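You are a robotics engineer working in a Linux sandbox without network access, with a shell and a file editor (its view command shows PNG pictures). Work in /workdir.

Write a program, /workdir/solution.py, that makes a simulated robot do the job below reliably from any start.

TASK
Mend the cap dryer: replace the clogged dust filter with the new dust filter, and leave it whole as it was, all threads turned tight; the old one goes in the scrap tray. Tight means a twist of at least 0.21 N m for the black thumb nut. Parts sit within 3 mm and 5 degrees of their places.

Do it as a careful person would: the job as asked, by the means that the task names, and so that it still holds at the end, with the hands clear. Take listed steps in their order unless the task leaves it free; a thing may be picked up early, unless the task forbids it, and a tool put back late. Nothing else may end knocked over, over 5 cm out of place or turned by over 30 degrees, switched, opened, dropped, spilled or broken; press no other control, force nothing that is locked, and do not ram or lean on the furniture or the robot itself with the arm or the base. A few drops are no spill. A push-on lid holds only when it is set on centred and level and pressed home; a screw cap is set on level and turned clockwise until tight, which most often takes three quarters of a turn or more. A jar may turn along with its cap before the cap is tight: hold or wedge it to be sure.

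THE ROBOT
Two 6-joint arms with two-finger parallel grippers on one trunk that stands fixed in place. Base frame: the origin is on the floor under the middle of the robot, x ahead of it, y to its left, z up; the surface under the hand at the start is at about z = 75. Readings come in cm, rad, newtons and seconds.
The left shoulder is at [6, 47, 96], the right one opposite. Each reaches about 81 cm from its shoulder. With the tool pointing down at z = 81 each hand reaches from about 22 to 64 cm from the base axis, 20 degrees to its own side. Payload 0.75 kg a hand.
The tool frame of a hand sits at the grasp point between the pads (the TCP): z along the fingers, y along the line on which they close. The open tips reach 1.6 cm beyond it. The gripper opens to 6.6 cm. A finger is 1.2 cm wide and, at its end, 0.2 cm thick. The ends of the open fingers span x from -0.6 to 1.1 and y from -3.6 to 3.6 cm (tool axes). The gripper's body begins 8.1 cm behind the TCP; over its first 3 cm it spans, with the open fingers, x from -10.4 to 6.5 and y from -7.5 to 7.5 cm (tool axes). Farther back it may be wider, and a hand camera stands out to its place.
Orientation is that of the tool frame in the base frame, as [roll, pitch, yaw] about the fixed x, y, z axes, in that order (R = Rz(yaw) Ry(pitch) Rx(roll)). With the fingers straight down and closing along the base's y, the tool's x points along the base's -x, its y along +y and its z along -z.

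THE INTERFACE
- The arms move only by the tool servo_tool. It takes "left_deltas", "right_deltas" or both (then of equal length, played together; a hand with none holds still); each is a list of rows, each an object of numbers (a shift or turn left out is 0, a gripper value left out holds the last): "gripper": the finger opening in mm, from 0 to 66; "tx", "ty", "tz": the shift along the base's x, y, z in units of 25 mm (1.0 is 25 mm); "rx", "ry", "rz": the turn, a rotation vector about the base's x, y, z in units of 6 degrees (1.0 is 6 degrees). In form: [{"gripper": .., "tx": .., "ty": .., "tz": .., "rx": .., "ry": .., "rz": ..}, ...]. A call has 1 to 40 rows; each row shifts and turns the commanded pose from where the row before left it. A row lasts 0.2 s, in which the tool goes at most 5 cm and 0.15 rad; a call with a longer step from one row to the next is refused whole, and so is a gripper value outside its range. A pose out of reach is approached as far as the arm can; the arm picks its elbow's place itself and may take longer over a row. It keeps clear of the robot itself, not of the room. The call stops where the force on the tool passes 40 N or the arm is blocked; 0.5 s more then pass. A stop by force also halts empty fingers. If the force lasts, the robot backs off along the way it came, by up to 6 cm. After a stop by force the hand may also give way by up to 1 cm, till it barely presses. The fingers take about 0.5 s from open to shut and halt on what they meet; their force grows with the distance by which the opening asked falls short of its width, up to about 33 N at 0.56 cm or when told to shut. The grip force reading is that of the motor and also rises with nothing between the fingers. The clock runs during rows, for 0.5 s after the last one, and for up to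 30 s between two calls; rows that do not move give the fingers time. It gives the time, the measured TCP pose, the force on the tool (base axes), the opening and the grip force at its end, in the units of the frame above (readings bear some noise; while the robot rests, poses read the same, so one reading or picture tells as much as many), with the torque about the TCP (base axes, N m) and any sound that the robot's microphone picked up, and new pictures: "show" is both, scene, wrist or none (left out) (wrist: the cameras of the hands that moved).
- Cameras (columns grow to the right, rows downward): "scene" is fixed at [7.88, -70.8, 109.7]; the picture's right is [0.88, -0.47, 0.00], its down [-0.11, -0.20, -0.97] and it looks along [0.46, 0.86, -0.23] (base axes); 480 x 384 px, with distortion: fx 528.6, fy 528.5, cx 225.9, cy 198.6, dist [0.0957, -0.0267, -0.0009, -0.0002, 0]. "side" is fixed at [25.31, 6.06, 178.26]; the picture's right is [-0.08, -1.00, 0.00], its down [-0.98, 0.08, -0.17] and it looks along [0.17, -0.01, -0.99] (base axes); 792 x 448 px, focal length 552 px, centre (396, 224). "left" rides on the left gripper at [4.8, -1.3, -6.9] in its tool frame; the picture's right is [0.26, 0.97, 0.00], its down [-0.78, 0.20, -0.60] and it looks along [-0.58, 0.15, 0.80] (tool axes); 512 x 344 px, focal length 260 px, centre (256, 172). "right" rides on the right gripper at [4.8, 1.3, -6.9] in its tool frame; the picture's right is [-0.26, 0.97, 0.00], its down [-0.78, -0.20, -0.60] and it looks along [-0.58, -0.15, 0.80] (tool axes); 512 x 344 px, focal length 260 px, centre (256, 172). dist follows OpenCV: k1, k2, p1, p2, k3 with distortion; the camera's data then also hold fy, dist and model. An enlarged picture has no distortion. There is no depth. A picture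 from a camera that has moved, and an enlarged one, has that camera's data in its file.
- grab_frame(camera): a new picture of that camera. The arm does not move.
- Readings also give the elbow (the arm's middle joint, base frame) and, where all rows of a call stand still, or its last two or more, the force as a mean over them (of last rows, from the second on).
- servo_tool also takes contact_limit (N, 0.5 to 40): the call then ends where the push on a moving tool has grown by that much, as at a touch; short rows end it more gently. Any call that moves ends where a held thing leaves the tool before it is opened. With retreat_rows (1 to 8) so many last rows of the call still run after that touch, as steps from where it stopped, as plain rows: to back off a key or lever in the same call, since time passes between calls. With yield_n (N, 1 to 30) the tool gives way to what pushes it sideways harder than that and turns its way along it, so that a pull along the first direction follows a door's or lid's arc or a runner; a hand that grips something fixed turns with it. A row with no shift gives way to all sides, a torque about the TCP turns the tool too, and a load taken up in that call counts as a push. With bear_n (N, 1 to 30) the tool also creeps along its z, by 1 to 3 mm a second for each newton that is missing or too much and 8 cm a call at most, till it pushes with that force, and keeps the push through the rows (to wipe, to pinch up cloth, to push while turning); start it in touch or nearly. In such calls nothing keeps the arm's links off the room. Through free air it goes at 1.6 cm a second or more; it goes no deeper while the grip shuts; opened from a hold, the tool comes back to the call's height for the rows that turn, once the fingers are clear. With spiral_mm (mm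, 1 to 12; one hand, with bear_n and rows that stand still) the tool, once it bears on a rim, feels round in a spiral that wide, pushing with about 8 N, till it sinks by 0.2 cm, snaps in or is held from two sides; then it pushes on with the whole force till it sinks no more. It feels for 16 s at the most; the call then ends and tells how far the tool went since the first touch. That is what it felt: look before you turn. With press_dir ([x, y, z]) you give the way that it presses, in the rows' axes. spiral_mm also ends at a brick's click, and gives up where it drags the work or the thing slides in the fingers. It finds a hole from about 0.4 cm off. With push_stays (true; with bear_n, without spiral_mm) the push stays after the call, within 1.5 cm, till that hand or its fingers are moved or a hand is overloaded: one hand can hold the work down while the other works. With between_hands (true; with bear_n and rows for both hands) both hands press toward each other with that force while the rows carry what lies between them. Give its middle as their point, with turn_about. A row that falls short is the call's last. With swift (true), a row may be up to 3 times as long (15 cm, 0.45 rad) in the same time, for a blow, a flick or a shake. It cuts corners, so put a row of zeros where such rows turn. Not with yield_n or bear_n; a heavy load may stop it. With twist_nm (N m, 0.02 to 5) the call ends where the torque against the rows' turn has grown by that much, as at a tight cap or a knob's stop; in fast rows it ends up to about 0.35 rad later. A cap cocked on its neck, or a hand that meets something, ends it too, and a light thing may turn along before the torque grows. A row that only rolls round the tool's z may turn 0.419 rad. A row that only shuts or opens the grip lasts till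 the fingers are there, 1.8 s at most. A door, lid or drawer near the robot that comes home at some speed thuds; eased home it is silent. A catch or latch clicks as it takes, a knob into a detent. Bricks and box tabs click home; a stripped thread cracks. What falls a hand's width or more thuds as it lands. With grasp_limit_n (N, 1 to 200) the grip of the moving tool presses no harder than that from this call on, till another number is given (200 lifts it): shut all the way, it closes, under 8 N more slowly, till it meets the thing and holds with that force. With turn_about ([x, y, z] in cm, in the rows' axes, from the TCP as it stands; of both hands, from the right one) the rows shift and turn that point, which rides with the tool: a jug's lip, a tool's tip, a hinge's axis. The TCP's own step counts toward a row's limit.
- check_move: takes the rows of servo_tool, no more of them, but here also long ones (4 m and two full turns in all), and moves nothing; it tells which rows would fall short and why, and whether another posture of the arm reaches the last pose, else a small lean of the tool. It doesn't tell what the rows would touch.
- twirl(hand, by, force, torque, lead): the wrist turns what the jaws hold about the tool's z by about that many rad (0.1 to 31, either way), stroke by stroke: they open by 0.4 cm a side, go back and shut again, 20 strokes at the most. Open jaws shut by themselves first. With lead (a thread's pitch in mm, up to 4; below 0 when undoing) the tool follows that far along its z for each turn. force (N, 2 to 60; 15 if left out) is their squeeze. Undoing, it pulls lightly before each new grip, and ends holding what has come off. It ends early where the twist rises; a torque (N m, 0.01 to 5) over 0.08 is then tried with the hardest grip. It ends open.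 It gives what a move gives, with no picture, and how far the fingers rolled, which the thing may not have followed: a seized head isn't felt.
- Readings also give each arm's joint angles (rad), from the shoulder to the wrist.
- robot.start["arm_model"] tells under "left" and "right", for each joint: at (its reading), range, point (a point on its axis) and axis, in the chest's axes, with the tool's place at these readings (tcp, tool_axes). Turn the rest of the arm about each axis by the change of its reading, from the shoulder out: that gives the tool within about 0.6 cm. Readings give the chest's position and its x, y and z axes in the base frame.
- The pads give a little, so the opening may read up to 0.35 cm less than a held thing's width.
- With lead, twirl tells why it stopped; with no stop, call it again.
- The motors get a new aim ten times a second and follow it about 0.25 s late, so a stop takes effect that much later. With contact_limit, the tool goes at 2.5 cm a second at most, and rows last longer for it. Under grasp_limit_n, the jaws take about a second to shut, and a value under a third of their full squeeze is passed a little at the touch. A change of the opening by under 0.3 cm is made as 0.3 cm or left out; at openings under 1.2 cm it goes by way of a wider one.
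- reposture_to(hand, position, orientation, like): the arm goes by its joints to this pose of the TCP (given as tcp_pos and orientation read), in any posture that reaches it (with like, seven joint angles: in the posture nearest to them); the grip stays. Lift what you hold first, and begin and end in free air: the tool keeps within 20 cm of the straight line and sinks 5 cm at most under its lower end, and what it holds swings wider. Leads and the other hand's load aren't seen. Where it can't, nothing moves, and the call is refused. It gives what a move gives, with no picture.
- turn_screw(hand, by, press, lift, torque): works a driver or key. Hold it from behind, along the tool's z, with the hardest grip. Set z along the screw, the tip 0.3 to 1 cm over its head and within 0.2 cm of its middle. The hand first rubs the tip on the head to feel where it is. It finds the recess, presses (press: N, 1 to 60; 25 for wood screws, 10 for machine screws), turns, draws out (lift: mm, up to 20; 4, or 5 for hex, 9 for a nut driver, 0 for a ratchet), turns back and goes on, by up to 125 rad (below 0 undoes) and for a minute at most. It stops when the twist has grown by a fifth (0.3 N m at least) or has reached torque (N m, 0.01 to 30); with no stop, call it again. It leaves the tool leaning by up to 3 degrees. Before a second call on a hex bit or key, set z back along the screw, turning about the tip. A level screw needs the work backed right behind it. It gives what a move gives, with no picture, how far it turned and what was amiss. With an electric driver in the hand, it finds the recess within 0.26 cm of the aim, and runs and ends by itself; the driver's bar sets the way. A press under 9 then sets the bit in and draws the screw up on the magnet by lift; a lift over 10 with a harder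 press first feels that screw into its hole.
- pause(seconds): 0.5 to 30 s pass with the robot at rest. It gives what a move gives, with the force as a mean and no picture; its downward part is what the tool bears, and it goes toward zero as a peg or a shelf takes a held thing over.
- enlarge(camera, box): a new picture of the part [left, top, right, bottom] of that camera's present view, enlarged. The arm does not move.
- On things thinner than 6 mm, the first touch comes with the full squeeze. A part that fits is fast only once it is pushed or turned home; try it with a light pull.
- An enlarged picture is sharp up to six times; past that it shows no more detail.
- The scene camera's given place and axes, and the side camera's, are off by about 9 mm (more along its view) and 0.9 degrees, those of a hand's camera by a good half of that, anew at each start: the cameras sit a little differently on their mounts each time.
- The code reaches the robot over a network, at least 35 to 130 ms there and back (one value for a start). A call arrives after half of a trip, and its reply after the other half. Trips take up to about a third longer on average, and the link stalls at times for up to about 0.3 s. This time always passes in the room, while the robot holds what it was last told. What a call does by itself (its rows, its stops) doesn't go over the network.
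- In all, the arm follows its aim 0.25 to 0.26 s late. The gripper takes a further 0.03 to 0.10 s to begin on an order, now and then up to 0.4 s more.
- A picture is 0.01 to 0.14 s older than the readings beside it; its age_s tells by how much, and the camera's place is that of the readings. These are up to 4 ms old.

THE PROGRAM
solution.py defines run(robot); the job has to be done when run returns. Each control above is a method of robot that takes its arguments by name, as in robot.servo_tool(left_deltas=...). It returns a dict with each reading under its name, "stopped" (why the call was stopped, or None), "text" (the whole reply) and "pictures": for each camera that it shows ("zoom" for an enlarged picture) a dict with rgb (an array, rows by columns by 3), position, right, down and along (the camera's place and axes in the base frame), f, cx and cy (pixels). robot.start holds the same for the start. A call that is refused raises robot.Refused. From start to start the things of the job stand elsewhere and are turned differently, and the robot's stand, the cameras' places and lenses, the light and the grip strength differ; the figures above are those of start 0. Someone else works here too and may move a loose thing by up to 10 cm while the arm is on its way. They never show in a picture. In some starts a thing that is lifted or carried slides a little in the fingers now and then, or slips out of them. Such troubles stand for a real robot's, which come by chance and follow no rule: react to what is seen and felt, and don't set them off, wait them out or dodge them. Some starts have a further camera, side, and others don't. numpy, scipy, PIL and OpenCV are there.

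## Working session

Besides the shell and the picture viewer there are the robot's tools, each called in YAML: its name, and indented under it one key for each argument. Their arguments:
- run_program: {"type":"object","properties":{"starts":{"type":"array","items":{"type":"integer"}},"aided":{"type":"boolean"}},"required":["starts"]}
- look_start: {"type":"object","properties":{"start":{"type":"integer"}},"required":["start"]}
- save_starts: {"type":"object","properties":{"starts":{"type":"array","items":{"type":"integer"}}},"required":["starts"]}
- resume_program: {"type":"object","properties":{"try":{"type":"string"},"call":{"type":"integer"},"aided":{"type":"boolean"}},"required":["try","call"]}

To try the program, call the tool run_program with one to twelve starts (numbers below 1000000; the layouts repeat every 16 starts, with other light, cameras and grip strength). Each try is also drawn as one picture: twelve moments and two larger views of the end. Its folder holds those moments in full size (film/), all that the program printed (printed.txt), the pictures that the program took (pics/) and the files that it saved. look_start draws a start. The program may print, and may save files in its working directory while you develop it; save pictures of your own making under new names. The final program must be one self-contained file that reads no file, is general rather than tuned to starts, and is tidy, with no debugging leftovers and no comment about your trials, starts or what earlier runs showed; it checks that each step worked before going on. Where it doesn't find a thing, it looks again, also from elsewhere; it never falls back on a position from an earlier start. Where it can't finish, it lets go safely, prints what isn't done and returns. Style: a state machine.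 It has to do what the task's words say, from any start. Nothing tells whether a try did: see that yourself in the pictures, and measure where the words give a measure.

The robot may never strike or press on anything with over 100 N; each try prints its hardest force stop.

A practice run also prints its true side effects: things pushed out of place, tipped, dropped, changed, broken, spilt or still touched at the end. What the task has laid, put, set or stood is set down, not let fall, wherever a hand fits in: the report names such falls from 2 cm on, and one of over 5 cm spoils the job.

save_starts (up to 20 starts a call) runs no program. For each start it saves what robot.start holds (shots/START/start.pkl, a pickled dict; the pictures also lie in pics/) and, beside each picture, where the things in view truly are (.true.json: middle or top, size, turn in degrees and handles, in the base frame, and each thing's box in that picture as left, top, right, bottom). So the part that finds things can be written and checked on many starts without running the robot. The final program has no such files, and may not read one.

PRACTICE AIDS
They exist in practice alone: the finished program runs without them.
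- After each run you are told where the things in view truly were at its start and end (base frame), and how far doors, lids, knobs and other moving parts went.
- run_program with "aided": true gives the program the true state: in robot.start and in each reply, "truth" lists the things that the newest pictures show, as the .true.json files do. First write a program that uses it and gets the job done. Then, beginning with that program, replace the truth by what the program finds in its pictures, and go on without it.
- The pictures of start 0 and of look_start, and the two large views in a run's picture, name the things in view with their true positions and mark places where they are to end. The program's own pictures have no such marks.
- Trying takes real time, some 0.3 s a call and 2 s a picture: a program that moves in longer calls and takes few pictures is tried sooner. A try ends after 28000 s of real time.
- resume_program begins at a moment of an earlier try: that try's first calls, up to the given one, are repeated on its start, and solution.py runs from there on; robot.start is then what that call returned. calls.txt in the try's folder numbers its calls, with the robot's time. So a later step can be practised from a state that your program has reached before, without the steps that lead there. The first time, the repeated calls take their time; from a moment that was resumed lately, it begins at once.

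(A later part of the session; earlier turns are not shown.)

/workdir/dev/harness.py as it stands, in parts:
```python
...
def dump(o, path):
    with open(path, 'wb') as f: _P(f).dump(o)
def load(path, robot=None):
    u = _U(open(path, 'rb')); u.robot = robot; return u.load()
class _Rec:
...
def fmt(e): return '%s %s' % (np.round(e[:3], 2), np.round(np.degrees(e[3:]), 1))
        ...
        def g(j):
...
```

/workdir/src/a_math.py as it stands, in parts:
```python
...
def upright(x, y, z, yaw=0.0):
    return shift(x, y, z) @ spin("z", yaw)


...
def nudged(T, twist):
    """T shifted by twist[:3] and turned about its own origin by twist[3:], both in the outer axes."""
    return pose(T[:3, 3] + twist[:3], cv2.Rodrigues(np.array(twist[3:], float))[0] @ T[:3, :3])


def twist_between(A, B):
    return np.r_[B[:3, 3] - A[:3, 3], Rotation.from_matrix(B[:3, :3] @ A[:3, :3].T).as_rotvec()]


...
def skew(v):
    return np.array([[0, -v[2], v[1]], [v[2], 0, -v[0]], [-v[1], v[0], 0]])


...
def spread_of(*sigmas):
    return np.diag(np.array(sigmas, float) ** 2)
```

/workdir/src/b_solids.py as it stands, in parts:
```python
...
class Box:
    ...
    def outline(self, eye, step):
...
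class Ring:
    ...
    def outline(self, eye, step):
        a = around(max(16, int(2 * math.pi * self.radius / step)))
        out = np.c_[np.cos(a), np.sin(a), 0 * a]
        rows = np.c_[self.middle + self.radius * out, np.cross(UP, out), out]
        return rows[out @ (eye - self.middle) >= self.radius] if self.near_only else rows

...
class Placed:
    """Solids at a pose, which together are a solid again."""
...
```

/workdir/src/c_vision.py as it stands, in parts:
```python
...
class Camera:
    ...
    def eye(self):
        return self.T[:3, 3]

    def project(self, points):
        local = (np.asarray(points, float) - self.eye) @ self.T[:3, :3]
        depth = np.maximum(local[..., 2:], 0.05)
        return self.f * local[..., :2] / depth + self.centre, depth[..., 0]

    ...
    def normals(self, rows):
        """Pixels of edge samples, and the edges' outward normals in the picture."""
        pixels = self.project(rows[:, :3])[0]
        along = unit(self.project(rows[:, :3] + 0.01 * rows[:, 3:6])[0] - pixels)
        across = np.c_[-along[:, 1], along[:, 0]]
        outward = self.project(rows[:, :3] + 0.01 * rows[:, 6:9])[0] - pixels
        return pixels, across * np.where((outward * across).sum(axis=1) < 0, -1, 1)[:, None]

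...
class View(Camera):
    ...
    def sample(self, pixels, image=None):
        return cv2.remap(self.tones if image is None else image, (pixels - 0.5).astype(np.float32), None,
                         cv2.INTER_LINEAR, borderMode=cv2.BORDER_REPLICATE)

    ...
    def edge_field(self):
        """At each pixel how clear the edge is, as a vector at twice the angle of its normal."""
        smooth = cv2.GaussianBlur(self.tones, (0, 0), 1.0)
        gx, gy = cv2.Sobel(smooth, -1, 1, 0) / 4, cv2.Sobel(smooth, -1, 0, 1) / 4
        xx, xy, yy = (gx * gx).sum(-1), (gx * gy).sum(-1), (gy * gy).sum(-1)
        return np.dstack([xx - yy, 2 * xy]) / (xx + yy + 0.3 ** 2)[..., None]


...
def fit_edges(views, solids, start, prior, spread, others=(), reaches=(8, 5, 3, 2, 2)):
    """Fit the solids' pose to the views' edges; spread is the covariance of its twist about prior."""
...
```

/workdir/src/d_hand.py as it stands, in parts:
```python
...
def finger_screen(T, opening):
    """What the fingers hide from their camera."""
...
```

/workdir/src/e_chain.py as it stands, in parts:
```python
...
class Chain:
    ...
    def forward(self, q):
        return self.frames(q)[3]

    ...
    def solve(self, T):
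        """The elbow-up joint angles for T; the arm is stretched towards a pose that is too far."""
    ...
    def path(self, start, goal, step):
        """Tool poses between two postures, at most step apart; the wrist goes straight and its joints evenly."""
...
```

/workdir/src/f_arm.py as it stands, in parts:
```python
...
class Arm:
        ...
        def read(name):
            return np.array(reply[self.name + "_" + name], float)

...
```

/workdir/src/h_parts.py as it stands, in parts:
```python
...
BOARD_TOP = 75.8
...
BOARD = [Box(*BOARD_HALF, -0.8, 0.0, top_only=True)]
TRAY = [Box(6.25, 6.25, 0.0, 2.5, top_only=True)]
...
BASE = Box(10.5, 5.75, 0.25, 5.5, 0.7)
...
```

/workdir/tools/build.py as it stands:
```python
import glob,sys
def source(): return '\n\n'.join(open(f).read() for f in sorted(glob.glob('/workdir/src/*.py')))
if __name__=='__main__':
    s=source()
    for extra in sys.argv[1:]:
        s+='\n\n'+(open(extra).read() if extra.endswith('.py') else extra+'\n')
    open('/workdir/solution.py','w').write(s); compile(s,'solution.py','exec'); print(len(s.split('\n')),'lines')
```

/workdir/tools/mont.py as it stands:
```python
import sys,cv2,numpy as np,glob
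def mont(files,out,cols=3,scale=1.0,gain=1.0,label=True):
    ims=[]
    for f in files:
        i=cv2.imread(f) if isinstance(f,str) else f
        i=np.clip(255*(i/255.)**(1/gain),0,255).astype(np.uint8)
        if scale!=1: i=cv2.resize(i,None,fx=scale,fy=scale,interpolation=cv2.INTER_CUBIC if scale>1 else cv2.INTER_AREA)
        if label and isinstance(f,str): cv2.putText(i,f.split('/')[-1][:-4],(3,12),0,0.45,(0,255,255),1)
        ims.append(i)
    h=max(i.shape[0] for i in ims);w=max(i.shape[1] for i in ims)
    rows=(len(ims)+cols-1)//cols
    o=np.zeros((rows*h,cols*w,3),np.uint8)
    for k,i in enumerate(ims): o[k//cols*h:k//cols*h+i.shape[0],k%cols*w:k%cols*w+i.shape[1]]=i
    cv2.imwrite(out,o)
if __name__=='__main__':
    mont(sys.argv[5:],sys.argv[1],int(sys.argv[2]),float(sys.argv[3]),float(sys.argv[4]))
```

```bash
        r = st(p, *a); print('    strokes', r[0].name, 'lean %.0f sweep %.2f' % (np.degrees(np.arccos(-r[1][2, 2])), r[2])); return r
    Planner.strokes = st2
    def wrapped(state):
        f = getattr(Job, state.name.lower())
        def g(j):
            if sys._getframe(1).f_code.co_name != 'run': return f(j)
            flush(); dump(j, 's%04d.pkl' % rec.n) if not os.path.exists('s%04d.pkl' % rec.n) else None
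            info = ''
            if state is State.APPROACH: info = '%s -> %s lean %.0f' % (j.arm.name, j.site.name, np.degrees(np.arccos(-j.hold[2, 2])))
            if state is State.RECOVER or state is State.GIVE_UP: info = '!!!!!! ' + j.last_trouble
            if state is State.CHOOSE and j.steps:
                nm = j.part.name.replace('new ', '').replace('first', 'black').replace('second', 'black')
                info = [(t['centre'], t['yaw'], t['tilt']) for k in (nm, 'dryer base') for t in rec.truth.get(k, [])] or ''
            print('%d t=%.0f real=%.0f %s %s' % (rec.n, rec.t, time.time() - rec.t0, state.name, j.part.name if j.steps else ''), info)
            if HOOK: HOOK(j, rec)
            if STOP and STOP(j): return State.END
            return f(j)
        setattr(Job, state.name.lower(), g)
    for state in State:
        if state is not State.END: wrapped(state)
    return flush
KEEP_VIEWS = True
def run(robot):
    out = sys.stdout; sys.stdout = open('log.txt', 'w', buffering=1); rec = _Rec(robot); rec.t0 = time.time()
    try:
        if RESUME:
            job = load(RESUME, rec); rec.n = int(RESUME[-8:-4])
            for a in job.arms: a.take_readings(robot.start) if a.name + '_tcp_pos' in robot.start else None
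        else: job = Job(rec)
        flush = _instrument(job, rec)
        if PATCH: PATCH(job, rec)
        job.run(); flush()
    except Exception: traceback.print_exc(file=sys.stdout)
    sys.stdout = out
    lines = open('log.txt').read().split('\n')
    print('\n'.join([l[:200] for l in lines if '!!!' in l or 'wrench (1' in l][:30] + [l[:300] for l in lines[-3:]]))
E
python3 tools/build.py dev/harness.py "STOP=lambda j:j.state is State.CHOOSE" && (python3 dev/plan_test.py 2 3 > v/plan_a.txt; cat v/plan_a.txt)
```

```text
1811 lines
LAYOUT 2
 dome cage           left  -> BOARD lean 20 strain 0.0 0.0 room 8.0 8.0 cost 0.7 at [49. 30.] ways 1 3 top 22 1.8s 
   strokes left lean 11 side -0 sweep 1.47 strain 0.00 room 1.24 way 3 [0.57 0.64 1.37 0.18 1.02 2.09]
 first thumb nut     left  -> BOARD lean  5 strain 0.0 0.0 room 1.7 2.4 cost 0.2 at [36.  8.] ways 3 3 top 15 2.8s 
   strokes right lean 14 side 6 sweep 1.05 strain 1.13 room 1.54 way 1 [0.8  1.01 0.68 0.1  1.23 2.28]
 second thumb nut    right -> BOARD lean 20 strain 0.3 0.0 room 2.0 5.7 cost 0.3 at [37. -7.] ways 3 2 top 10 2.6s 
 air hood            left  -> BOARD lean 15 strain 0.1 0.0 room 12.7 14.8 cost 0.7 at [30.  0.] ways 2 3 top 15 7.3s 
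 filter guard        left  -> BOARD lean 10 strain 0.0 0.0 room 7.4 4.5 cost 0.3 at [34. 18.] ways 2 3 top 15 2.5s 
 charcoal filter     right -> BOARD lean 35 strain 0.6 0.0 room 6.4 2.9 cost 0.4 at [ 37. -16.] ways 2 3 top 15 4.8s 
 clogged dust filter right -> TRAY  lean 35 strain 0.6 0.0 room 4.6 3.2 cost 0.1 at [ 51. -15.] ways 3 3 top 15 2.4s 
 new dust filter     left  -> DRYER lean 15 strain 0.0 0.0 room 3.1 3.8 cost 0.5 at [48.  8.] ways 2 3 top 15 3.2s peek [0. 0. 0.] blur [0.06 0.02] over [0.06 0.02]
 charcoal filter     right -> DRYER lean 35 strain 0.0 0.6 room 2.9 6.4 cost 1.9 at [48.  8.] ways 1 2 top 14 3.4s peek [-4.95 -4.95  1.  ] blur [0.12 0.03] over [0.26 0.03]
 filter guard        left  -> DRYER lean 10 strain 0.0 0.0 room 4.4 7.4 cost 0.6 at [48.  8.] ways 1 3 top 15 2.9s peek [0. 0. 0.] blur [0.08 0.02] over [0.08 0.02]
 air hood            left  -> DRYER lean 15 strain 0.0 0.1 room 14.8 12.7 cost 1.2 at [48.  8.] ways 1 2 top 14 3.1s peek [-3.5  0.   1. ] blur [0.12 0.05] over [0.13 0.05]
 first thumb nut     left  -> DRYER lean  5 strain 0.0 0.0 room 2.4 1.7 cost 0.9 at [48. 16.] ways 2 3 top 16 3.0s peek [0. 0. 0.] blur [0.07 0.06] over [0.07 0.06]
   strokes left lean 11 side -0 sweep 1.47 strain 0.00 room 1.24 way 3 [0.57 0.64 1.37 0.18 1.02 2.09]
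 second thumb nut    right -> DRYER lean 20 strain 0.0 0.4 room 1.7 1.4 cost 1.2 at [49. -0.] ways 3 1 top 10 4.9s peek [ 0.  -3.5  1. ] blur [0.07 0.04] over [0.07 0.04]
   strokes right lean 14 side 6 sweep 1.05 strain 1.13 room 1.54 way 3 [0.8  1.01 0.68 0.1  1.23 2.28]
 dome cage           left  -> DRYER lean 20 strain 0.0 0.0 room 5.1 8.9 cost 1.3 at [48.  8.] ways 2 2 top 21 2.8s peek [-7.78  7.78  1.  ] blur [0.27 0.02] over [0.65 0.02]
LAYOUT 3
 dome cage           left  -> BOARD lean 35 strain 0.0 0.0 room 7.5 6.8 cost 0.4 at [49. 13.] ways 1 3 top 22 2.1s 
   strokes left lean 11 side -2 sweep 1.47 strain 0.15 room 1.08 way 3 [0.93 0.81 1.06 0.15 1.14 2.1 ]
 first thumb nut     left  -> BOARD lean 10 strain 0.0 0.0 room 1.6 3.9 cost 0.3 at [36.  8.] ways 3 2 top 10 3.1s 
   strokes right lean 14 side 0 sweep 1.26 strain 0.00 room 1.10 way 1 [0.68 0.36 1.88 0.31 0.82 1.8 ]
 second thumb nut    right -> BOARD lean  5 strain 0.0 0.0 room 1.7 3.0 cost 0.3 at [ 32. -25.] ways 3 2 top 10 2.9s 
 air hood            right -> BOARD lean 10 strain 0.0 0.3 room 12.7 6.9 cost 1.3 at [50. -8.] ways 2 3 top 15 13.2s 
 filter guard        right -> BOARD lean  0 strain 0.0 0.0 room 7.4 2.2 cost 0.4 at [ 39. -29.] ways 2 3 top 15 3.9s 
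 charcoal filter     left  -> BOARD lean 25 strain 0.1 0.0 room 6.1 4.1 cost 1.3 at [31. 14.] ways 2 3 top 15 8.1s 
 clogged dust filter right -> TRAY  lean  5 strain 0.0 0.0 room 3.8 2.0 cost 0.0 at [ 54. -27.] ways 3 3 top 15 4.7s 
 new dust filter     left  -> DRYER lean 30 strain 0.0 0.1 room 2.9 3.8 cost 0.7 at [37. -9.] ways 2 3 top 17 5.1s peek [0. 0. 0.] blur [0.09 0.02] over [0.09 0.02]
 charcoal filter     left  -> DRYER lean 25 strain 0.0 0.2 room 2.2 5.8 cost 0.7 at [37. -9.] ways 2 2 top 14 4.2s peek [-2.47  2.47  1.  ] blur [0.07 0.02] over [0.07 0.02]
 filter guard        right -> DRYER lean  5 strain 0.0 0.0 room 1.7 7.4 cost 0.4 at [37. -9.] ways 1 3 top 15 5.5s peek [0. 0. 0.] blur [0.07 0.02] over [0.07 0.02]
 air hood            right -> DRYER lean 10 strain 0.3 0.0 room 6.9 12.7 cost 1.0 at [37. -9.] ways 1 3 top 15 4.3s peek [0. 0. 0.] blur [0.12 0.05] over [0.12 0.05]
 first thumb nut     left  -> DRYER lean 10 strain 0.0 0.0 room 3.9 1.6 cost 1.1 at [38. -1.] ways 3 2 top 10 5.1s peek [0. 0. 0.] blur [0.07 0.07] over [0.07 0.07]
   strokes left lean 11 side -2 sweep 1.47 strain 0.15 room 1.08 way 3 [0.93 0.81 1.06 0.15 1.14 2.1 ]
 second thumb nut    right -> DRYER lean  5 strain 0.0 0.0 room 3.0 1.7 cost 0.9 at [ 36. -17.] ways 2 2 top 10 3.8s peek [0. 0. 0.] blur [0.06 0.06] over [0.06 0.06]
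   strokes right lean 14 side 0 sweep 1.26 strain 0.00 room 1.10 way 3 [0.68 0.36 1.88 0.31 0.82 1.8 ]
 dome cage           left  -> DRYER lean 35 strain 0.0 0.1 room 2.3 8.6 cost 1.4 at [37. -9.] ways 1 3 top 23 3.5s peek [-11.   0.   1.] blur [0.27 0.02] over [0.65 0.02]
```

run_program:
  starts: [4,0,3,13]
  aided: true

```text
start 4: the program ran to its end; ended at 269 s after 61 calls; force stops 0; side effects: none; picture: runs/027_start4/film.png
truly, at the start (base frame, cm): dryer base middle [34.0, 10.4, 81.5], turned -103.0 degrees; dust filter middle [29.4, 32.5, 77.0], turned 156.0 degrees; air hood middle [34.0, 10.4, 88.0], turned -103.0 degrees; dome cage middle [34.0, 10.4, 93.1], turned -103.0 degrees; black thumb nut middle [35.9, 18.4, 82.5], turned -103.0 degrees; black thumb nut middle [32.2, 2.4, 82.5], turned -103.0 degrees; dryer scrap top [46.4, -11.9, 76.2], turned -90.0 degrees; cap dryer board middle [36.6, 12.6, 75.4], turned -90.0 degrees; scrap tray middle [46.4, -11.9, 77.0], turned -90.0 degrees; cap dryer leaflet middle [70.8, 7.0, 88.3], turned -91.0 degrees; box lid middle [51.3, 60.8, 85.0], turned -88.0 degrees
truly, at the end (base frame, cm): dryer base middle [34.0, 10.4, 81.5], turned -103.0 degrees; dust filter middle [29.4, 32.5, 77.0], turned 156.0 degrees; air hood middle [34.0, 10.4, 88.0], turned -103.0 degrees; dome cage middle [34.0, 10.4, 93.1], turned -103.0 degrees; black thumb nut middle [35.9, 18.4, 82.5], turned -103.0 degrees; black thumb nut middle [32.2, 2.4, 82.5], turned -103.0 degrees; dryer scrap top [46.4, -11.9, 76.2], turned -90.0 degrees; box lid middle [51.3, 60.8, 85.0], turned -88.0 degrees; lint roller roll middle [47.2, -50.7, 77.6], turned to 0.0 degrees (shut 0.0, open 360.0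); cap brush middle [45.9, -32.8, 76.6], turned -62.0 degrees; lint roller middle [46.5, -55.8, 77.6], turned 82.0 degrees; baseball cap middle [54.4, 60.4, 82.4], its own corners [[41.5, 68.4, 78.8], [41.5, 54.1, 77.7], [62.3, 53.0, 81.0], [62.0, 66.6, 83.2]], 71% lying open; baseball cap middle [52.2, 61.4, 79.9], its own corners [[37.3, 68.0, 76.5], [38.3, 53.0, 76.3], [59.3, 53.8, 76.5], [65.0, 70.7, 81.2]], 68% lying open; storage box middle [51.3, 60.8, 80.0], turned -88.0 degrees
truly, parts that move: lint roller roll turns from 0 (shut) to 360 (open) degrees: 0 at the start, 0 to 0 on the way, 0 at the end; spray bottle trigger turns from 0 (shut) to 20 (open) degrees: -0 at the start, -0 to -0 on the way, -0 at the end
58 t=230 real=285 GIVE_UP dome cage !!!!!! the dryer, the new filter or the tray can't be found
58 t=230 real=285 GIVE_UP dome cage !!!!!! the dryer, the new filter or the tray can't be found
Stopped, because the dryer, the new filter or the tray can't be found. Not done: dome cage to the board; first thumb nut to the board; second thumb nut to the board; air hood to the board; filter guard to the board; charcoal filter to the board; clogged dust filter to the tray; new dust filter to th

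start 0: the program ran to its end; ended at 50 s after 30 calls; force stops 0; side effects: none; picture: runs/027_start0/film.png
truly, at the start (base frame, cm): dryer base middle [44.8, 5.8, 81.5], turned -51.0 degrees; dust filter middle [35.2, 32.6, 77.0], turned 12.0 degrees; air hood middle [44.8, 5.8, 88.0], turned -51.0 degrees; dome cage middle [44.8, 5.8, 93.1], turned -51.0 degrees; black thumb nut middle [39.6, 12.2, 82.5], turned -51.0 degrees; black thumb nut middle [50.0, -0.5, 82.5], turned -51.0 degrees; dryer scrap top [55.1, -19.8, 76.2], turned -90.0 degrees; cap dryer board middle [45.0, 4.7, 75.4], turned -90.0 degrees; scrap tray middle [55.1, -19.8, 77.0], turned -90.0 degrees
truly, at the end (base frame, cm): dryer base middle [44.8, 5.8, 81.5], turned -51.0 degrees; dust filter middle [35.2, 32.6, 77.0], turned 12.0 degrees; air hood middle [44.8, 5.8, 88.0], turned -51.0 degrees; dome cage middle [44.8, 5.8, 93.1], turned -51.0 degrees; black thumb nut middle [39.6, 12.2, 82.5], turned -51.0 degrees; black thumb nut middle [50.0, -0.5, 82.5], turned -51.0 degrees; dryer scrap top [55.1, -19.8, 76.2], turned -90.0 degrees; scrap tray middle [55.1, -19.8, 77.0], turned -90.0 degrees; cap dryer board middle [45.0, 4.7, 75.4], turned -90.0 degrees; cap brush middle [55.9, -37.8, 76.6], turned -62.0 degrees; box lid middle [61.3, 55.8, 85.0], turned -88.0 degrees
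    30 find_loose 0.74/91 [-10.09  16.53  -0.01] [-0.2 -0.2  0. ] at [34.74 31.75 75.79] tilt 0.3 2.1s
30 t=50 real=64 CHOOSE dome cage [([44.8, 5.8, 93.1], -51.0, 0), ([44.8, 5.8, 81.5], -51.0, 0)]

start 3: the program ran to its end; ended at 49 s after 29 calls; force stops 0; side effects: none; picture: runs/027_start3/film.png
truly, at the start (base frame, cm): dryer base middle [36.7, -8.9, 81.5], turned -98.0 degrees; dust filter middle [36.0, 21.9, 77.0], turned 78.0 degrees; air hood middle [36.7, -8.9, 88.0], turned -98.0 degrees; dome cage middle [36.7, -8.9, 93.1], turned -98.0 degrees; black thumb nut middle [37.8, -0.8, 82.5], turned -98.0 degrees; black thumb nut middle [35.5, -17.0, 82.5], turned -98.0 degrees; dryer scrap top [53.5, -27.2, 76.2], turned -89.0 degrees; cap dryer board middle [43.1, -2.8, 75.4], turned -89.0 degrees; scrap tray middle [53.5, -27.2, 77.0], turned -89.0 degrees; cap brush middle [50.9, -47.8, 76.6], turned -62.0 degrees; cap dryer leaflet middle [76.0, 1.5, 88.3], turned -84.0 degrees
truly, at the end (base frame, cm): dryer base middle [36.7, -8.9, 81.5], turned -98.0 degrees; dust filter middle [36.0, 21.9, 77.0], turned 78.0 degrees; air hood middle [36.7, -8.9, 88.0], turned -98.0 degrees; dome cage middle [36.7, -8.9, 93.1], turned -98.0 degrees; black thumb nut middle [37.8, -0.8, 82.5], turned -98.0 degrees; black thumb nut middle [35.5, -17.0, 82.5], turned -98.0 degrees; dryer scrap top [53.5, -27.2, 76.2], turned -89.0 degrees; cap dryer board middle [43.1, -2.8, 75.4], turned -89.0 degrees; scrap tray middle [53.5, -27.2, 77.0], turned -89.0 degrees; box lid middle [56.3, 45.8, 85.0], turned -88.0 degrees; cap dryer leaflet middle [76.0, 1.5, 88.3], turned -84.0 degrees; baseball cap middle [59.4, 45.5, 82.4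], its own corners [[46.5, 53.4, 78.8], [46.5, 39.1, 77.7], [67.3, 38.0, 81.0], [67.0, 51.6, 83.2]], 71% lying open; baseball cap middle [57.2, 46.4, 79.9], its own corners [[42.3, 53.0, 76.5], [43.3, 38.0, 76.3], [64.3, 38.8, 76.5], [70.0, 55.7, 81.2]], 68% lying open; baseball cap middle [56.9, 46.4, 79.6], its own corners [[43.3, 53.6, 75.6], [43.9, 38.2, 75.6], [64.7, 40.3, 76.4], [64.8, 53.9, 76.6]], 70% lying open; storage box middle [56.3, 45.8, 80.0], turned -88.0 degrees
    29 find_loose 0.93/69 [-7.52 14.2   0.03] [-0.3  0.2  0. ] at [34.5  22.42 75.83] tilt 0.3 1.2s
29 t=49 real=51 CHOOSE dome cage [([36.7, -8.9, 93.1], -98.0, 0), ([36.7, -8.9, 81.5], -98.0, 0)]

start 13: the program ran to its end; ended at 8 s after 9 calls; force stops 0; side effects: none; picture: runs/027_start13/film.png
truly, at the start (base frame, cm): dryer base middle [42.2, 27.9, 81.5], turned -61.0 degrees; dust filter middle [27.1, 30.6, 77.0], turned -89.0 degrees; air hood middle [42.2, 27.9, 88.0], turned -61.0 degrees; dome cage middle [42.2, 27.9, 93.1], turned -61.0 degrees; black thumb nut middle [38.2, 35.0, 82.5], turned -61.0 degrees; black thumb nut middle [46.2, 20.7, 82.5], turned -61.0 degrees; dryer scrap top [45.0, -6.3, 76.2], turned -20.0 degrees; cap dryer board middle [37.4, 10.7, 75.4], turned -89.0 degrees; box lid middle [51.3, 60.8, 85.0], turned -88.0 degrees; scrap tray middle [45.0, -6.3, 77.0], turned -20.0 degrees; baseball cap middle [54.4, 60.4, 82.4], its own corners [[41.5, 68.4, 78.8], [41.5, 54.1, 77.7], [62.3, 53.0, 81.0], [62.0, 66.6, 83.2]], 71% lying open; baseball cap middle [52.2, 61.4, 79.9], its own corners [[37.3, 68.0, 76.5], [38.3, 53.0, 76.3], [59.3, 53.8, 76.5], [65.0, 70.7, 81.2]], 68% lying open; baseball cap middle [51.9,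 61.4, 79.6], its own corners [[38.3, 68.6, 75.6], [38.9, 53.2, 75.6], [59.7, 55.3, 76.4], [59.8, 68.9, 76.6]], 70% lying open; storage box middle [51.3, 60.8, 80.0], turned -88.0 degrees
truly, at the end (base frame, cm): dryer base middle [42.2, 27.9, 81.5], turned -61.0 degrees; dust filter middle [27.1, 30.6, 77.0], turned -89.0 degrees; air hood middle [42.2, 27.9, 88.0], turned -61.0 degrees; dome cage middle [42.2, 27.9, 93.1], turned -61.0 degrees; black thumb nut middle [38.2, 35.0, 82.5], turned -61.0 degrees; black thumb nut middle [46.2, 20.7, 82.5], turned -61.0 degrees; dryer scrap top [45.0, -6.3, 76.2], turned -20.0 degrees; cap dryer board middle [37.4, 10.7, 75.4], turned -89.0 degrees; scrap tray middle [45.0, -6.3, 77.0], turned -20.0 degrees; box lid middle [51.3, 60.8, 85.0], turned -88.0 degrees; baseball cap middle [54.4, 60.4, 82.4], its own corners [[41.5, 68.4, 78.8], [41.5, 54.1, 77.7], [62.3, 53.0, 81.0], [62.0, 66.6, 83.2]], 71% lying open; baseball cap middle [52.2, 61.4, 79.9], its own corners [[37.3, 68.0, 76.5], [38.3, 53.0, 76.3], [59.3, 53.8, 76.5], [65.0, 70.7, 81.2]], 68% lying open; baseball cap middle [51.9, 61.4, 79.6], its own corners [[38.3, 68.6, 75.6], [38.9, 53.2, 75.6], [59.7, 55.3, 76.4], [59.8, 68.9, 76.6]], 70% lying open; storage box middle [51.3, 60.8, 80.0], turned -88.0 degrees
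1 t=1 real=1 RECOVER dome cage !!!!!! a pose is out of the right arm's reach
2 t=2 real=1 RECOVER dome cage !!!!!! a pose is out of the right arm's reach
3 t=3 real=1 RECOVER dome cage !!!!!! a pose is out of the right arm's reach
4 t=4 real=2 RECOVER dome cage !!!!!! a pose is out of the right arm's reach
5 t=4 real=2 RECOVER dome cage !!!!!! a pose is out of the right arm's reach
6 t=5 real=3 RECOVER dome cage !!!!!! a pose is out of the right arm's reach
7 t=6 real=3 RECOVER dome cage !!!!!! a pose is out of the right arm's reach
8 t=7 real=3 RECOVER dome cage !!!!!! a pose is out of the right arm's reach
9 t=8 real=4 GIVE_UP dome cage !!!!!! a pose is out of the right arm's reach
    ^^^^^^^^
AttributeError: 'NoneType' object has no attribute 'grip'
```

```bash
cd /workdir && wc -l src/*.py; for n in 4 0 3; do echo == $n; head -40 runs/027_start$n/log.txt | cut -c1-200; done; rm -f v/m.png; python3 tools/mont.py v/m.png 2 0.8 1 $(ls runs/027_start4/o*.jpg | head -4)
```

```text
  106 src/a_math.py
  165 src/b_solids.py
  182 src/c_vision.py
   76 src/d_hand.py
   66 src/e_chain.py
  142 src/f_arm.py
   66 src/g_belief.py
  131 src/h_parts.py
  235 src/i_plan.py
  494 src/j_job.py
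 1663 total
== 4
0 t=0 real=0 SURVEY dome cage 
    mount 0.93 [-0.4   0.12  0.62] [ 0.1 -0.2  0.2]
    12 sight ok 0.46/185 tool rel [0.68 0.49 0.69] [-0.9  1.4 -0. ] dryer [34.78 10.05 75.79] 80.0 off [-0.  -0.4 -0.3  0.9 -0.8 -0.1]
    12 sight ok 0.45/183 tool rel [ 0.01 -0.   -0.01] [0. 0. 0.] dryer [34.82 10.02 75.79] 80.2 off [-0.1 -0.4 -0.3  0.9 -0.9  0. ]
    15 sight ok 0.51/219 tool rel [ 0.63 -0.61 -0.22] [ 1.3 -0.1  4.7] dryer [33.86  9.89 75.94] 75.1 off [-0.3 -0.2 -0.7  1.6 -0.1 -0.9]
    mount 1.00 [-0.2   0.26 -0.41] [-0.4 -0.   0. ]
    25 sight ok 0.77/175 tool rel [-0.72  0.58 -0.06] [ 0.1 -0.8 -2.5] dryer [34.31 10.29 76.02] 76.0 off [-0.3 -0.1 -0.1  0.6  0.2  1.5]
    30 sight ok 0.88/87 tool rel [-0.09 -0.05  0.05] [-0.3 -0.4 -0.5] dryer [34.45 10.26 75.94] 76.2 off [-0.5 -0.1  0.1  0.7 -0.4  1.2]
    30 take_stock 0.44/157 [-5.09  7.53 -0.11] [ 0.   0.1 -1.5] at [36.91 12.53 75.69] tilt 0.1 10.8s
    30 find_tray 0.79/126 [  9.89 -14.89  -0.52] [-0.5  1.6  0.2] at [ 46.53 -12.36  75.28] tilt 1.7 11.0s
    30 find_loose 0.46/88 [-5.86  9.24 -0.19] [-0.8 -0.  -0. ] at [31.31 31.76 75.61] tilt 0.8 2.3s
    34 sight ok 0.67/130 tool rel [ 0.26  0.15 -0.28] [ 0.7 -0.7  0.5] dryer [34.45 10.28 75.91] 76.2 off [-1.3  0.1 -0.4  1.4  0.3 -0.5]
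    37 sight ok 0.52/161 tool rel [-0.78 -0.2  -0.03] [0.5 0.1 1. ] dryer [34.28 10.97 75.89] 75.7 off [-1.3  0.5 -0.7  1.6  0.7 -0.2]
    37 take_stock 0.46/270 [-4.96  7.52 -0.13] [-0.2  0.  -1.4] at [37.04 12.52 75.67] tilt 0.2 12.6s
    37 find_tray 0.75/145 [  9.78 -14.91  -0.58] [-1.4  1.2 -0. ] at [ 46.56 -12.39  75.22] tilt 1.9 12.0s
    37 find_loose 0.53/213 [-7.08  9.67  0.2 ] [-0.5 -0.7 -0. ] at [30.2  32.19 76.  ] tilt 0.9 3.7s
    41 sight ok 0.91/42 tool rel [0.19 0.29 0.2 ] [-0.1 -0.4  0.2] dryer [34.37 10.9  75.91] 75.9 off [-0.4 -0.2 -0.1  0.8 -0.4  0.9]
    44 sight ok 0.89/91 tool rel [-0.02  0.1  -0.04] [ 0.1 -0.1 -0.5] dryer [34.41 10.85 75.9 ] 76.0 off [-0.4 -0.2 -0.   0.8 -0.5  1.1]
    44 take_stock 0.48/333 [-4.95  7.69 -0.03] [-1.1  0.1 -1.3] at [37.05 12.69 75.77] tilt 1.1 13.9s
    44 find_tray 0.64/195 [  9.8  -15.09  -0.66] [-1.3  0.4 -0. ] at [ 46.61 -12.4   75.14] tilt 1.4 18.0s
    44 find_loose 0.44/171 [-7.22 10.07 -0.76] [ 0.5  1.4 -0. ] at [30.06 32.76 75.04] tilt 1.5 3.8s
    48 sight ok 0.66/152 tool rel [ 0.08 -0.02  0.22] [-0.2  0.2 -0.3] dryer [34.37 10.8  75.93] 76.1 off [-1.4  0.5 -1.   1.7  0.7 -0.3]
    51 sight ok 0.62/182 tool rel [-0.54  0.64  0.08] [0.2 0.2 0. ] dryer [35.02 11.07 75.93] 76.3 off [-1.3  0.4 -1.   1.9  0.8  0. ]
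    51 take_stock 0.41/398 [-4.79  7.99  0.07] [ 0.3  1.2 -1.2] at [37.21 12.99 75.87] tilt 1.2 20.2s
    51 find_tray 0.63/229 [  9.6  -15.34  -0.66] [0.6 0.6 0.1] at [ 46.59 -12.35  75.14] tilt 0.9 17.4s
    51 find_loose 0.48/237 [-7.1   9.38 -0.07] [ 0.7 -0.8  0.1] at [30.33 32.37 75.73] tilt 1.1 4.9s
    55 sight ok 0.72/259 tool rel [ 0.51 -0.28 -0.09] [-0.3 -0.2 -0.5] dryer [34.83 10.79 75.89] 76.4 off [-0.5  0.1 -0.3  0.5 -0.8  1.3]
    58 sight ok 0.68/223 tool rel [ 0.29 -0.29 -0.01] [-0.   0.3  0.1] dryer [34.55 10.51 75.85] 76.4 off [-0.6  0.2 -0.3  0.5 -0.6  1. ]
    58 take_stock 0.44/510 [-4.75  7.96  0.07] [ 0.5  1.5 -1.1] at [37.25 12.96 75.87] tilt 1.5 24.0s
    58 find_tray 0.56/244 [  9.65 -15.32  -0.55] [-0.3 -2.5  0.1] at [ 46.7  -12.35  75.25] tilt 2.5 25.2s
    58 find_loose 0.48/295 [-7.29 10.04 -0.61] [ 1.3 -1.4 -0.1] at [30.15 33.   75.19] tilt 1.9 6.5s
58 t=230 real=285 GIVE_UP dome cage !!!!!! the dryer, the new filter or the tray can't be found
Stopped, because the dryer, the new filter or the tray can't be found. Not done: dome cage to the board; first thumb nut to the board; second thumb nut to the board; air hood to the board; filter guar
== 0
0 t=0 real=0 SURVEY dome cage 
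    mount 1.00 [ 1.04  0.54 -0.43] [0.3 0.2 0.1]
    12 sight ok 0.62/260 tool rel [ 0.91 -0.71  0.52] [ 1.4  1.8 -0. ] dryer [44.99  5.23 75.82] 131.1 off [-0.1 -0.1 -0.1  1.7 -1.3  0.2]
    12 sight ok 0.62/259 tool rel [ 0.02 -0.   -0.02] [0. 0. 0.] dryer [44.94  5.19 75.82] 130.9 off [-0.  -0.1 -0.1  1.8 -1.3  0. ]
    16 sight ok 0.73/205 tool rel [-0.1   0.05 -0.03] [ 0.7 -2.1  0.7] dryer [44.62  5.65 75.83] 129.0 off [-0.6 -0.3  0.3  2.2 -0.3 -2.1]
    mount 0.91 [-0.09  0.62  0.3 ] [-0.1  0.2  0. ]
    26 sight ok 0.47/111 tool rel [0.8  0.43 0.2 ] [-0.4  0.6  0.9] dryer [44.9   5.83 75.78] 129.4 off [ 1.  -0.1  0.  -0.8 -0.2 -0.2]
    30 sight ok 0.64/107 tool rel [-0.76 -0.38  0.01] [-1.9  0.9  0.6] dryer [44.98  6.09 75.84] 129.7 off [ 0.5  0.9 -1.7 -1.3 -0.5 -2.2]
    30 take_stock 0.48/215 [ 2.91  0.22 -0.17] [-1.3  0.6  0.5] at [44.91  5.22 75.63] tilt 1.5 10.7s
    30 find_tray 0.55/42 [  7.79 -14.74  -0.11] [ 1.5  0.7 -2. ] at [ 52.79 -19.52  75.69] tilt 1.6 11.6s
    30 find_loose 0.74/91 [-10.09  16.53  -0.01] [-0.2 -0.2  0. ] at [34.74 31.75 75.79] tilt 0.3 2.1s
30 t=50 real=64 CHOOSE dome cage [([44.8, 5.8, 93.1], -51.0, 0), ([44.8, 5.8, 81.5], -51.0, 0)]
== 3
0 t=0 real=0 SURVEY dome cage 
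    mount 0.96 [-0.63  0.66  0.67] [ 0.3  0.3 -0.1]
    mount 0.93 [-0.59 -0.09  1.29] [-0.1 -0.   0.5]
    25 sight ok 0.70/294 tool rel [-0.54  0.3   0.08] [-0.6 -1.1 -0. ] dryer [36.56 -8.33 75.82] 84.6 off [-0.  -0.1 -0.1 -0.  -1.   0.4]
    25 sight ok 0.70/293 tool rel [-0. -0. -0.] [ 0. -0.  0.] dryer [36.56 -8.35 75.82] 84.5 off [-0.  -0.1 -0.1  0.  -0.9  0.4]
    29 sight ok 0.55/243 tool rel [ 0.18  1.36 -0.05] [0.5 0.5 0.9] dryer [37.75 -8.57 75.91] 83.4 off [ 0.1  0.  -0.4 -0.1 -0.3  1.1]
    29 take_stock 0.55/127 [ 0.67 -6.76 -0.2 ] [-0.  -0.3  3.7] at [42.67 -1.76 75.6 ] tilt 0.3 5.3s
    29 find_tray 0.79/50 [ 11.81 -14.27   0.16] [-2.8  1.4 -2.3] at [ 55.12 -26.01  75.96] tilt 3.1 6.1s
    29 find_loose 0.93/69 [-7.52 14.2   0.03] [-0.3  0.2  0. ] at [34.5  22.42 75.83] tilt 0.3 1.2s
29 t=49 real=51 CHOOSE dome cage [([36.7, -8.9, 93.1], -98.0, 0), ([36.7, -8.9, 81.5], -98.0, 0)]
```

View /workdir/v/m.png

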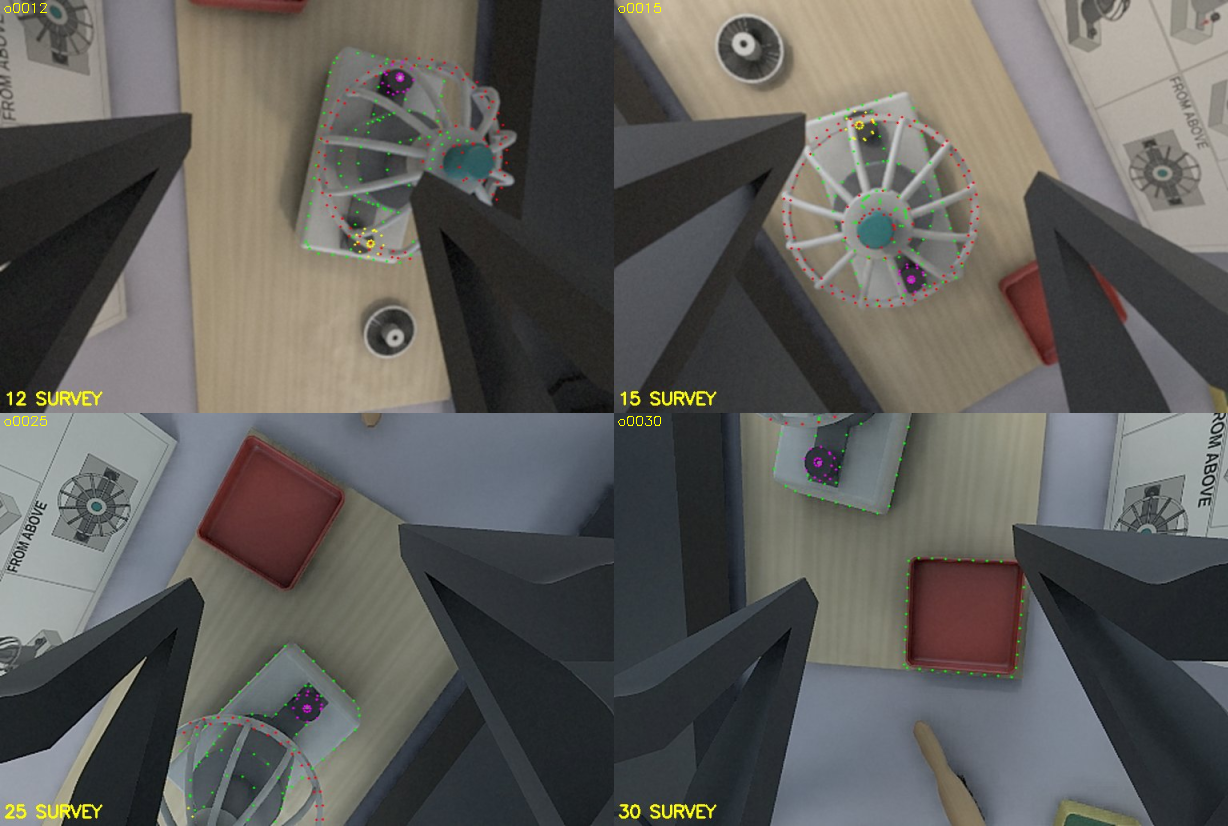

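```bash
cd /workdir && cat > dev/off.py <<'E'
import sys,glob,json
sys.path[:0]=['/workdir/tools']
import build
exec(compile(build.source()+'\n'+open('/workdir/dev/harness.py').read(),'all','exec'))
from mont import mont
def truth(n):
    seen={}
    for f in glob.glob(f'/workdir/shots/{n%16}/pics/*.true.json'):
        for t in json.load(open(f))['things']: seen[t['name']]=t
    def P(name,dy=0): return upright(*seen[name]['centre'][:2],BOARD_TOP,np.radians(seen[name]['yaw']+dy))
    return dict(dryer=P('dryer base'),board=P('cap dryer board',90),tray=P('scrap tray'),fresh=P('dust filter'))
def views(run): return [(int(f[-8:-4]),)+load(f) for f in sorted(glob.glob(f'/workdir/runs/{run}/v*.pkl'))]
E
cat > dev/t1.py <<'E'
exec(open('/workdir/dev/off.py').read())
rng=np.random.default_rng(0); out={}
for run in ('027_start4','027_start0','027_start3'):
    n=int(run.split('start')[1]); t=truth(n); D=t['dryer']
    for k,v,job in views(run):
        b=job.bench; a=job.arm; T0=a.chain.forward(a.q); v.T=T0@a.mount; v.screens=[finger_screen(T0,a.opening)]
        M=[BASE]+[Placed(p.solids,p.seat) for p in (b.cage,*b.nuts)]+[Placed(TRAY,inv(D)@t['tray']),Placed(b.fresh.solids,inv(D)@t['fresh']),Placed(BOARD,inv(D)@t['board'])]
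        carry=np.eye(6); carry[:3,3:]=-skew(D[:3,3]-T0[:3,3]); H=carry@a.jacobian; S=H@spread_of(.015,.02,.02,.03,.04,.04)@H.T
        rows=v.outline(Placed(M,D))[::2]; nx,ny=v.normals(rows)[1].T; field=cv2.GaussianBlur(v.edge_field(),(0,0),1.5)
        tw=rng.multivariate_normal(np.zeros(6),S,20000)
        P=rows[None,:,:3]+tw[:,None,:3]+np.cross(tw[:,None,3:],rows[None,:,:3]-D[:3,3])
        e=v.sample(v.project(P)[0],field); sc=np.maximum(e[...,0]*(nx*nx-ny*ny)+e[...,1]*2*nx*ny,0).sum(1)
        fits=sorted([fit_edges([v],M,nudged(D,tw[i]),D,S*4,reaches=(6,4,3,2,2)) for i in np.argsort(-sc)[:10]],key=lambda f:-f.merit); f=fits[0]
        Ttrue=D@inv(f.T)@T0; dq=a.chain.solve(Ttrue)-a.q
        print(n,k,a.name,'%.2f/%d'%(f.share,f.count),['%.2f'%g.share for g in fits[1:4]],'tool err',fmt(twist_between(T0,Ttrue)),'dq',np.degrees(dq).round(1),'q',a.q)
        out[run,k]=Ttrue
pickle.dump(out,open('/workdir/v/true_tools.pkl','wb'))
E
python3 dev/t1.py
```

```text
4 12 left 0.73/365 ['0.71', '0.67', '0.67'] tool err [-0.07  0.12  0.28] [-1.   1.9  1.3] dq [-0.7 -0.  -0.   1.7  0.6  1.3] q [0.57 0.51 0.97 0.48 1.52 1.9 ]
4 15 left 0.64/354 ['0.64', '0.64', '0.64'] tool err [-0.07  0.41 -0.16] [-1.2  1.1  2.1] dq [-0.9 -0.5  0.5  1.9  0.3  1.6] q [ 1.07  0.55  0.85 -0.56  1.92 -1.45]
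4 25 right 0.71/234 ['0.70', '0.69', '0.69'] tool err [-0.14  0.16  0.05] [ 0.4 -0.8 -0.1] dq [ 0.4 -0.4  0.7 -0.3 -0.7  0.9] q [ 1.09  0.61  0.83 -0.52  1.87 -1.39]
4 30 right 0.74/165 ['0.74', '0.74', '0.74'] tool err [-0.08  0.17  0.32] [ 0.4  0.1 -0.8] dq [ 0.1 -0.4  0.1  0.2 -0.4  0.9] q [0.62 0.54 0.94 0.48 1.49 1.9 ]
4 34 left 0.75/296 ['0.75', '0.74', '0.74'] tool err [-0.36  0.06  0.21] [-0.7  1.1  2.2] dq [-0.7 -0.5  0.5  1.9  0.3  1.6] q [0.74 0.22 1.37 0.05 1.94 0.23]
4 37 left 0.66/329 ['0.66', '0.66', '0.66'] tool err [-0.2   0.33 -0.32] [-2.   1.9  2.4] dq [-1.3 -0.3  0.4  2.3  0.1  1. ] q [ 0.81 -0.44  2.09 -0.35  1.01 -2.5 ]
4 41 right 0.91/116 ['0.91', '0.91', '0.91'] tool err [-0.05 -0.08  0.06] [ 0.5 -0.7 -0.4] dq [-0.1 -0.8  1.   0.1 -1.   0.3] q [0.66 0.33 1.19 0.01 1.83 0.11]
4 44 right 0.88/167 ['0.88', '0.88', '0.88'] tool err [ 0.11 -0.08  0.3 ] [ 1.1 -0.2 -0.7] dq [-0.4 -0.4  0.2  0.9 -0.5  0.1] q [0.4  0.03 1.66 0.24 0.95 2.64]
4 48 left 0.62/213 ['0.62', '0.62', '0.62'] tool err [-0.2   0.36  0.09] [-1.4  0.9  1.8] dq [-0.9 -1.1  1.6  2.  -0.5  1.4] q [ 0.69  0.57  0.75 -0.14  1.98 -0.68]
4 51 left 0.76/370 ['0.76', '0.76', '0.76'] tool err [0.07 0.31 0.35] [-1.6  1.9  1.7] dq [-1.   0.1 -0.4  2.   0.7  1.5] q [0.49 0.56 0.82 0.35 1.46 2.33]
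4 55 right 0.76/424 ['0.76', '0.76', '0.76'] tool err [-0.25 -0.01 -0.14] [ 0.5 -0.3 -0.9] dq [ 0.2 -0.8  1.5  0.2 -1.2  1.2] q [ 1.11  0.46  0.98 -0.05  1.91 -0.24]
4 58 right 0.75/301 ['0.75', '0.75', '0.75'] tool err [-0.12  0.14 -0.04] [ 0.8  0.  -0.7] dq [ 0.1 -0.1  0.2  0.2 -0.5  1.1] q [ 1.25  0.39  1.13 -0.47  1.5  -1.91]
0 12 left 0.74/395 ['0.74', '0.74', '0.72'] tool err [ 0.09 -0.03  0.57] [-2.3 -0.2 -1.3] dq [-0.7 -0.2 -0.   2.1 -0.1 -2.1] q [0.57 0.5  0.97 0.48 1.52 1.91]
0 16 left 0.83/291 ['0.83', '0.83', '0.83'] tool err [-0.03  0.2  -0.1 ] [-1.1  2.6 -1.9] dq [-0.9 -0.8  0.9  2.3 -0.6 -2.5] q [ 1.01  0.56  0.85 -0.44  1.93 -1.19]
0 26 right 0.84/291 ['0.83', '0.83', '0.83'] tool err [-0.22  0.63  0.26] [-0.9 -2.2  3.7] dq [ 1.5 -0.9  1.8 -2.5 -2.3 -1.6] q [ 1.09  0.62  0.81 -0.53  1.87 -1.4 ]
0 30 right 0.83/224 ['0.82', '0.82', '0.82'] tool err [-0.24  0.49 -0.31] [-0.7 -4.   1.8] dq [ 1.5 -1.5  2.4 -2.7 -3.1 -2.5] q [0.58 0.51 0.9  0.51 1.58 1.96]
3 12 left 0.81/235 ['0.79', '0.79', '0.79'] tool err [ 0.06 -0.13  0.87] [-4.4 -0.6  0.2] dq [-1.1 -2.   2.9  3.7 -3.1 -2.3] q [0.57 0.48 0.97 0.46 1.52 1.91]
3 15 left 0.76/302 ['0.75', '0.72', '0.72'] tool err [-0.29 -0.06 -0.39] [-2.9  2.2 -2. ] dq [-0.7 -2.4  3.9  3.6 -3.2 -0.8] q [ 0.99  0.6   0.74 -0.43  2.02 -1.26]
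3 25 right 0.76/395 ['0.73', '0.73', '0.73'] tool err [ 0.34 -0.33  0.17] [ 0.9 -0.7 -2.5] dq [-0.6 -0.1 -0.2  0.2  0.2  2.1] q [ 1.08  0.6   0.82 -0.52  1.87 -1.4 ]
3 29 right 0.73/363 ['0.73', '0.73', '0.73'] tool err [ 0.14 -0.05  0.14] [-0.8  2.  -2.7] dq [-0.2  1.1 -2.2  0.3  1.6  3.8] q [0.59 0.58 0.77 0.5  1.65 1.98]
```

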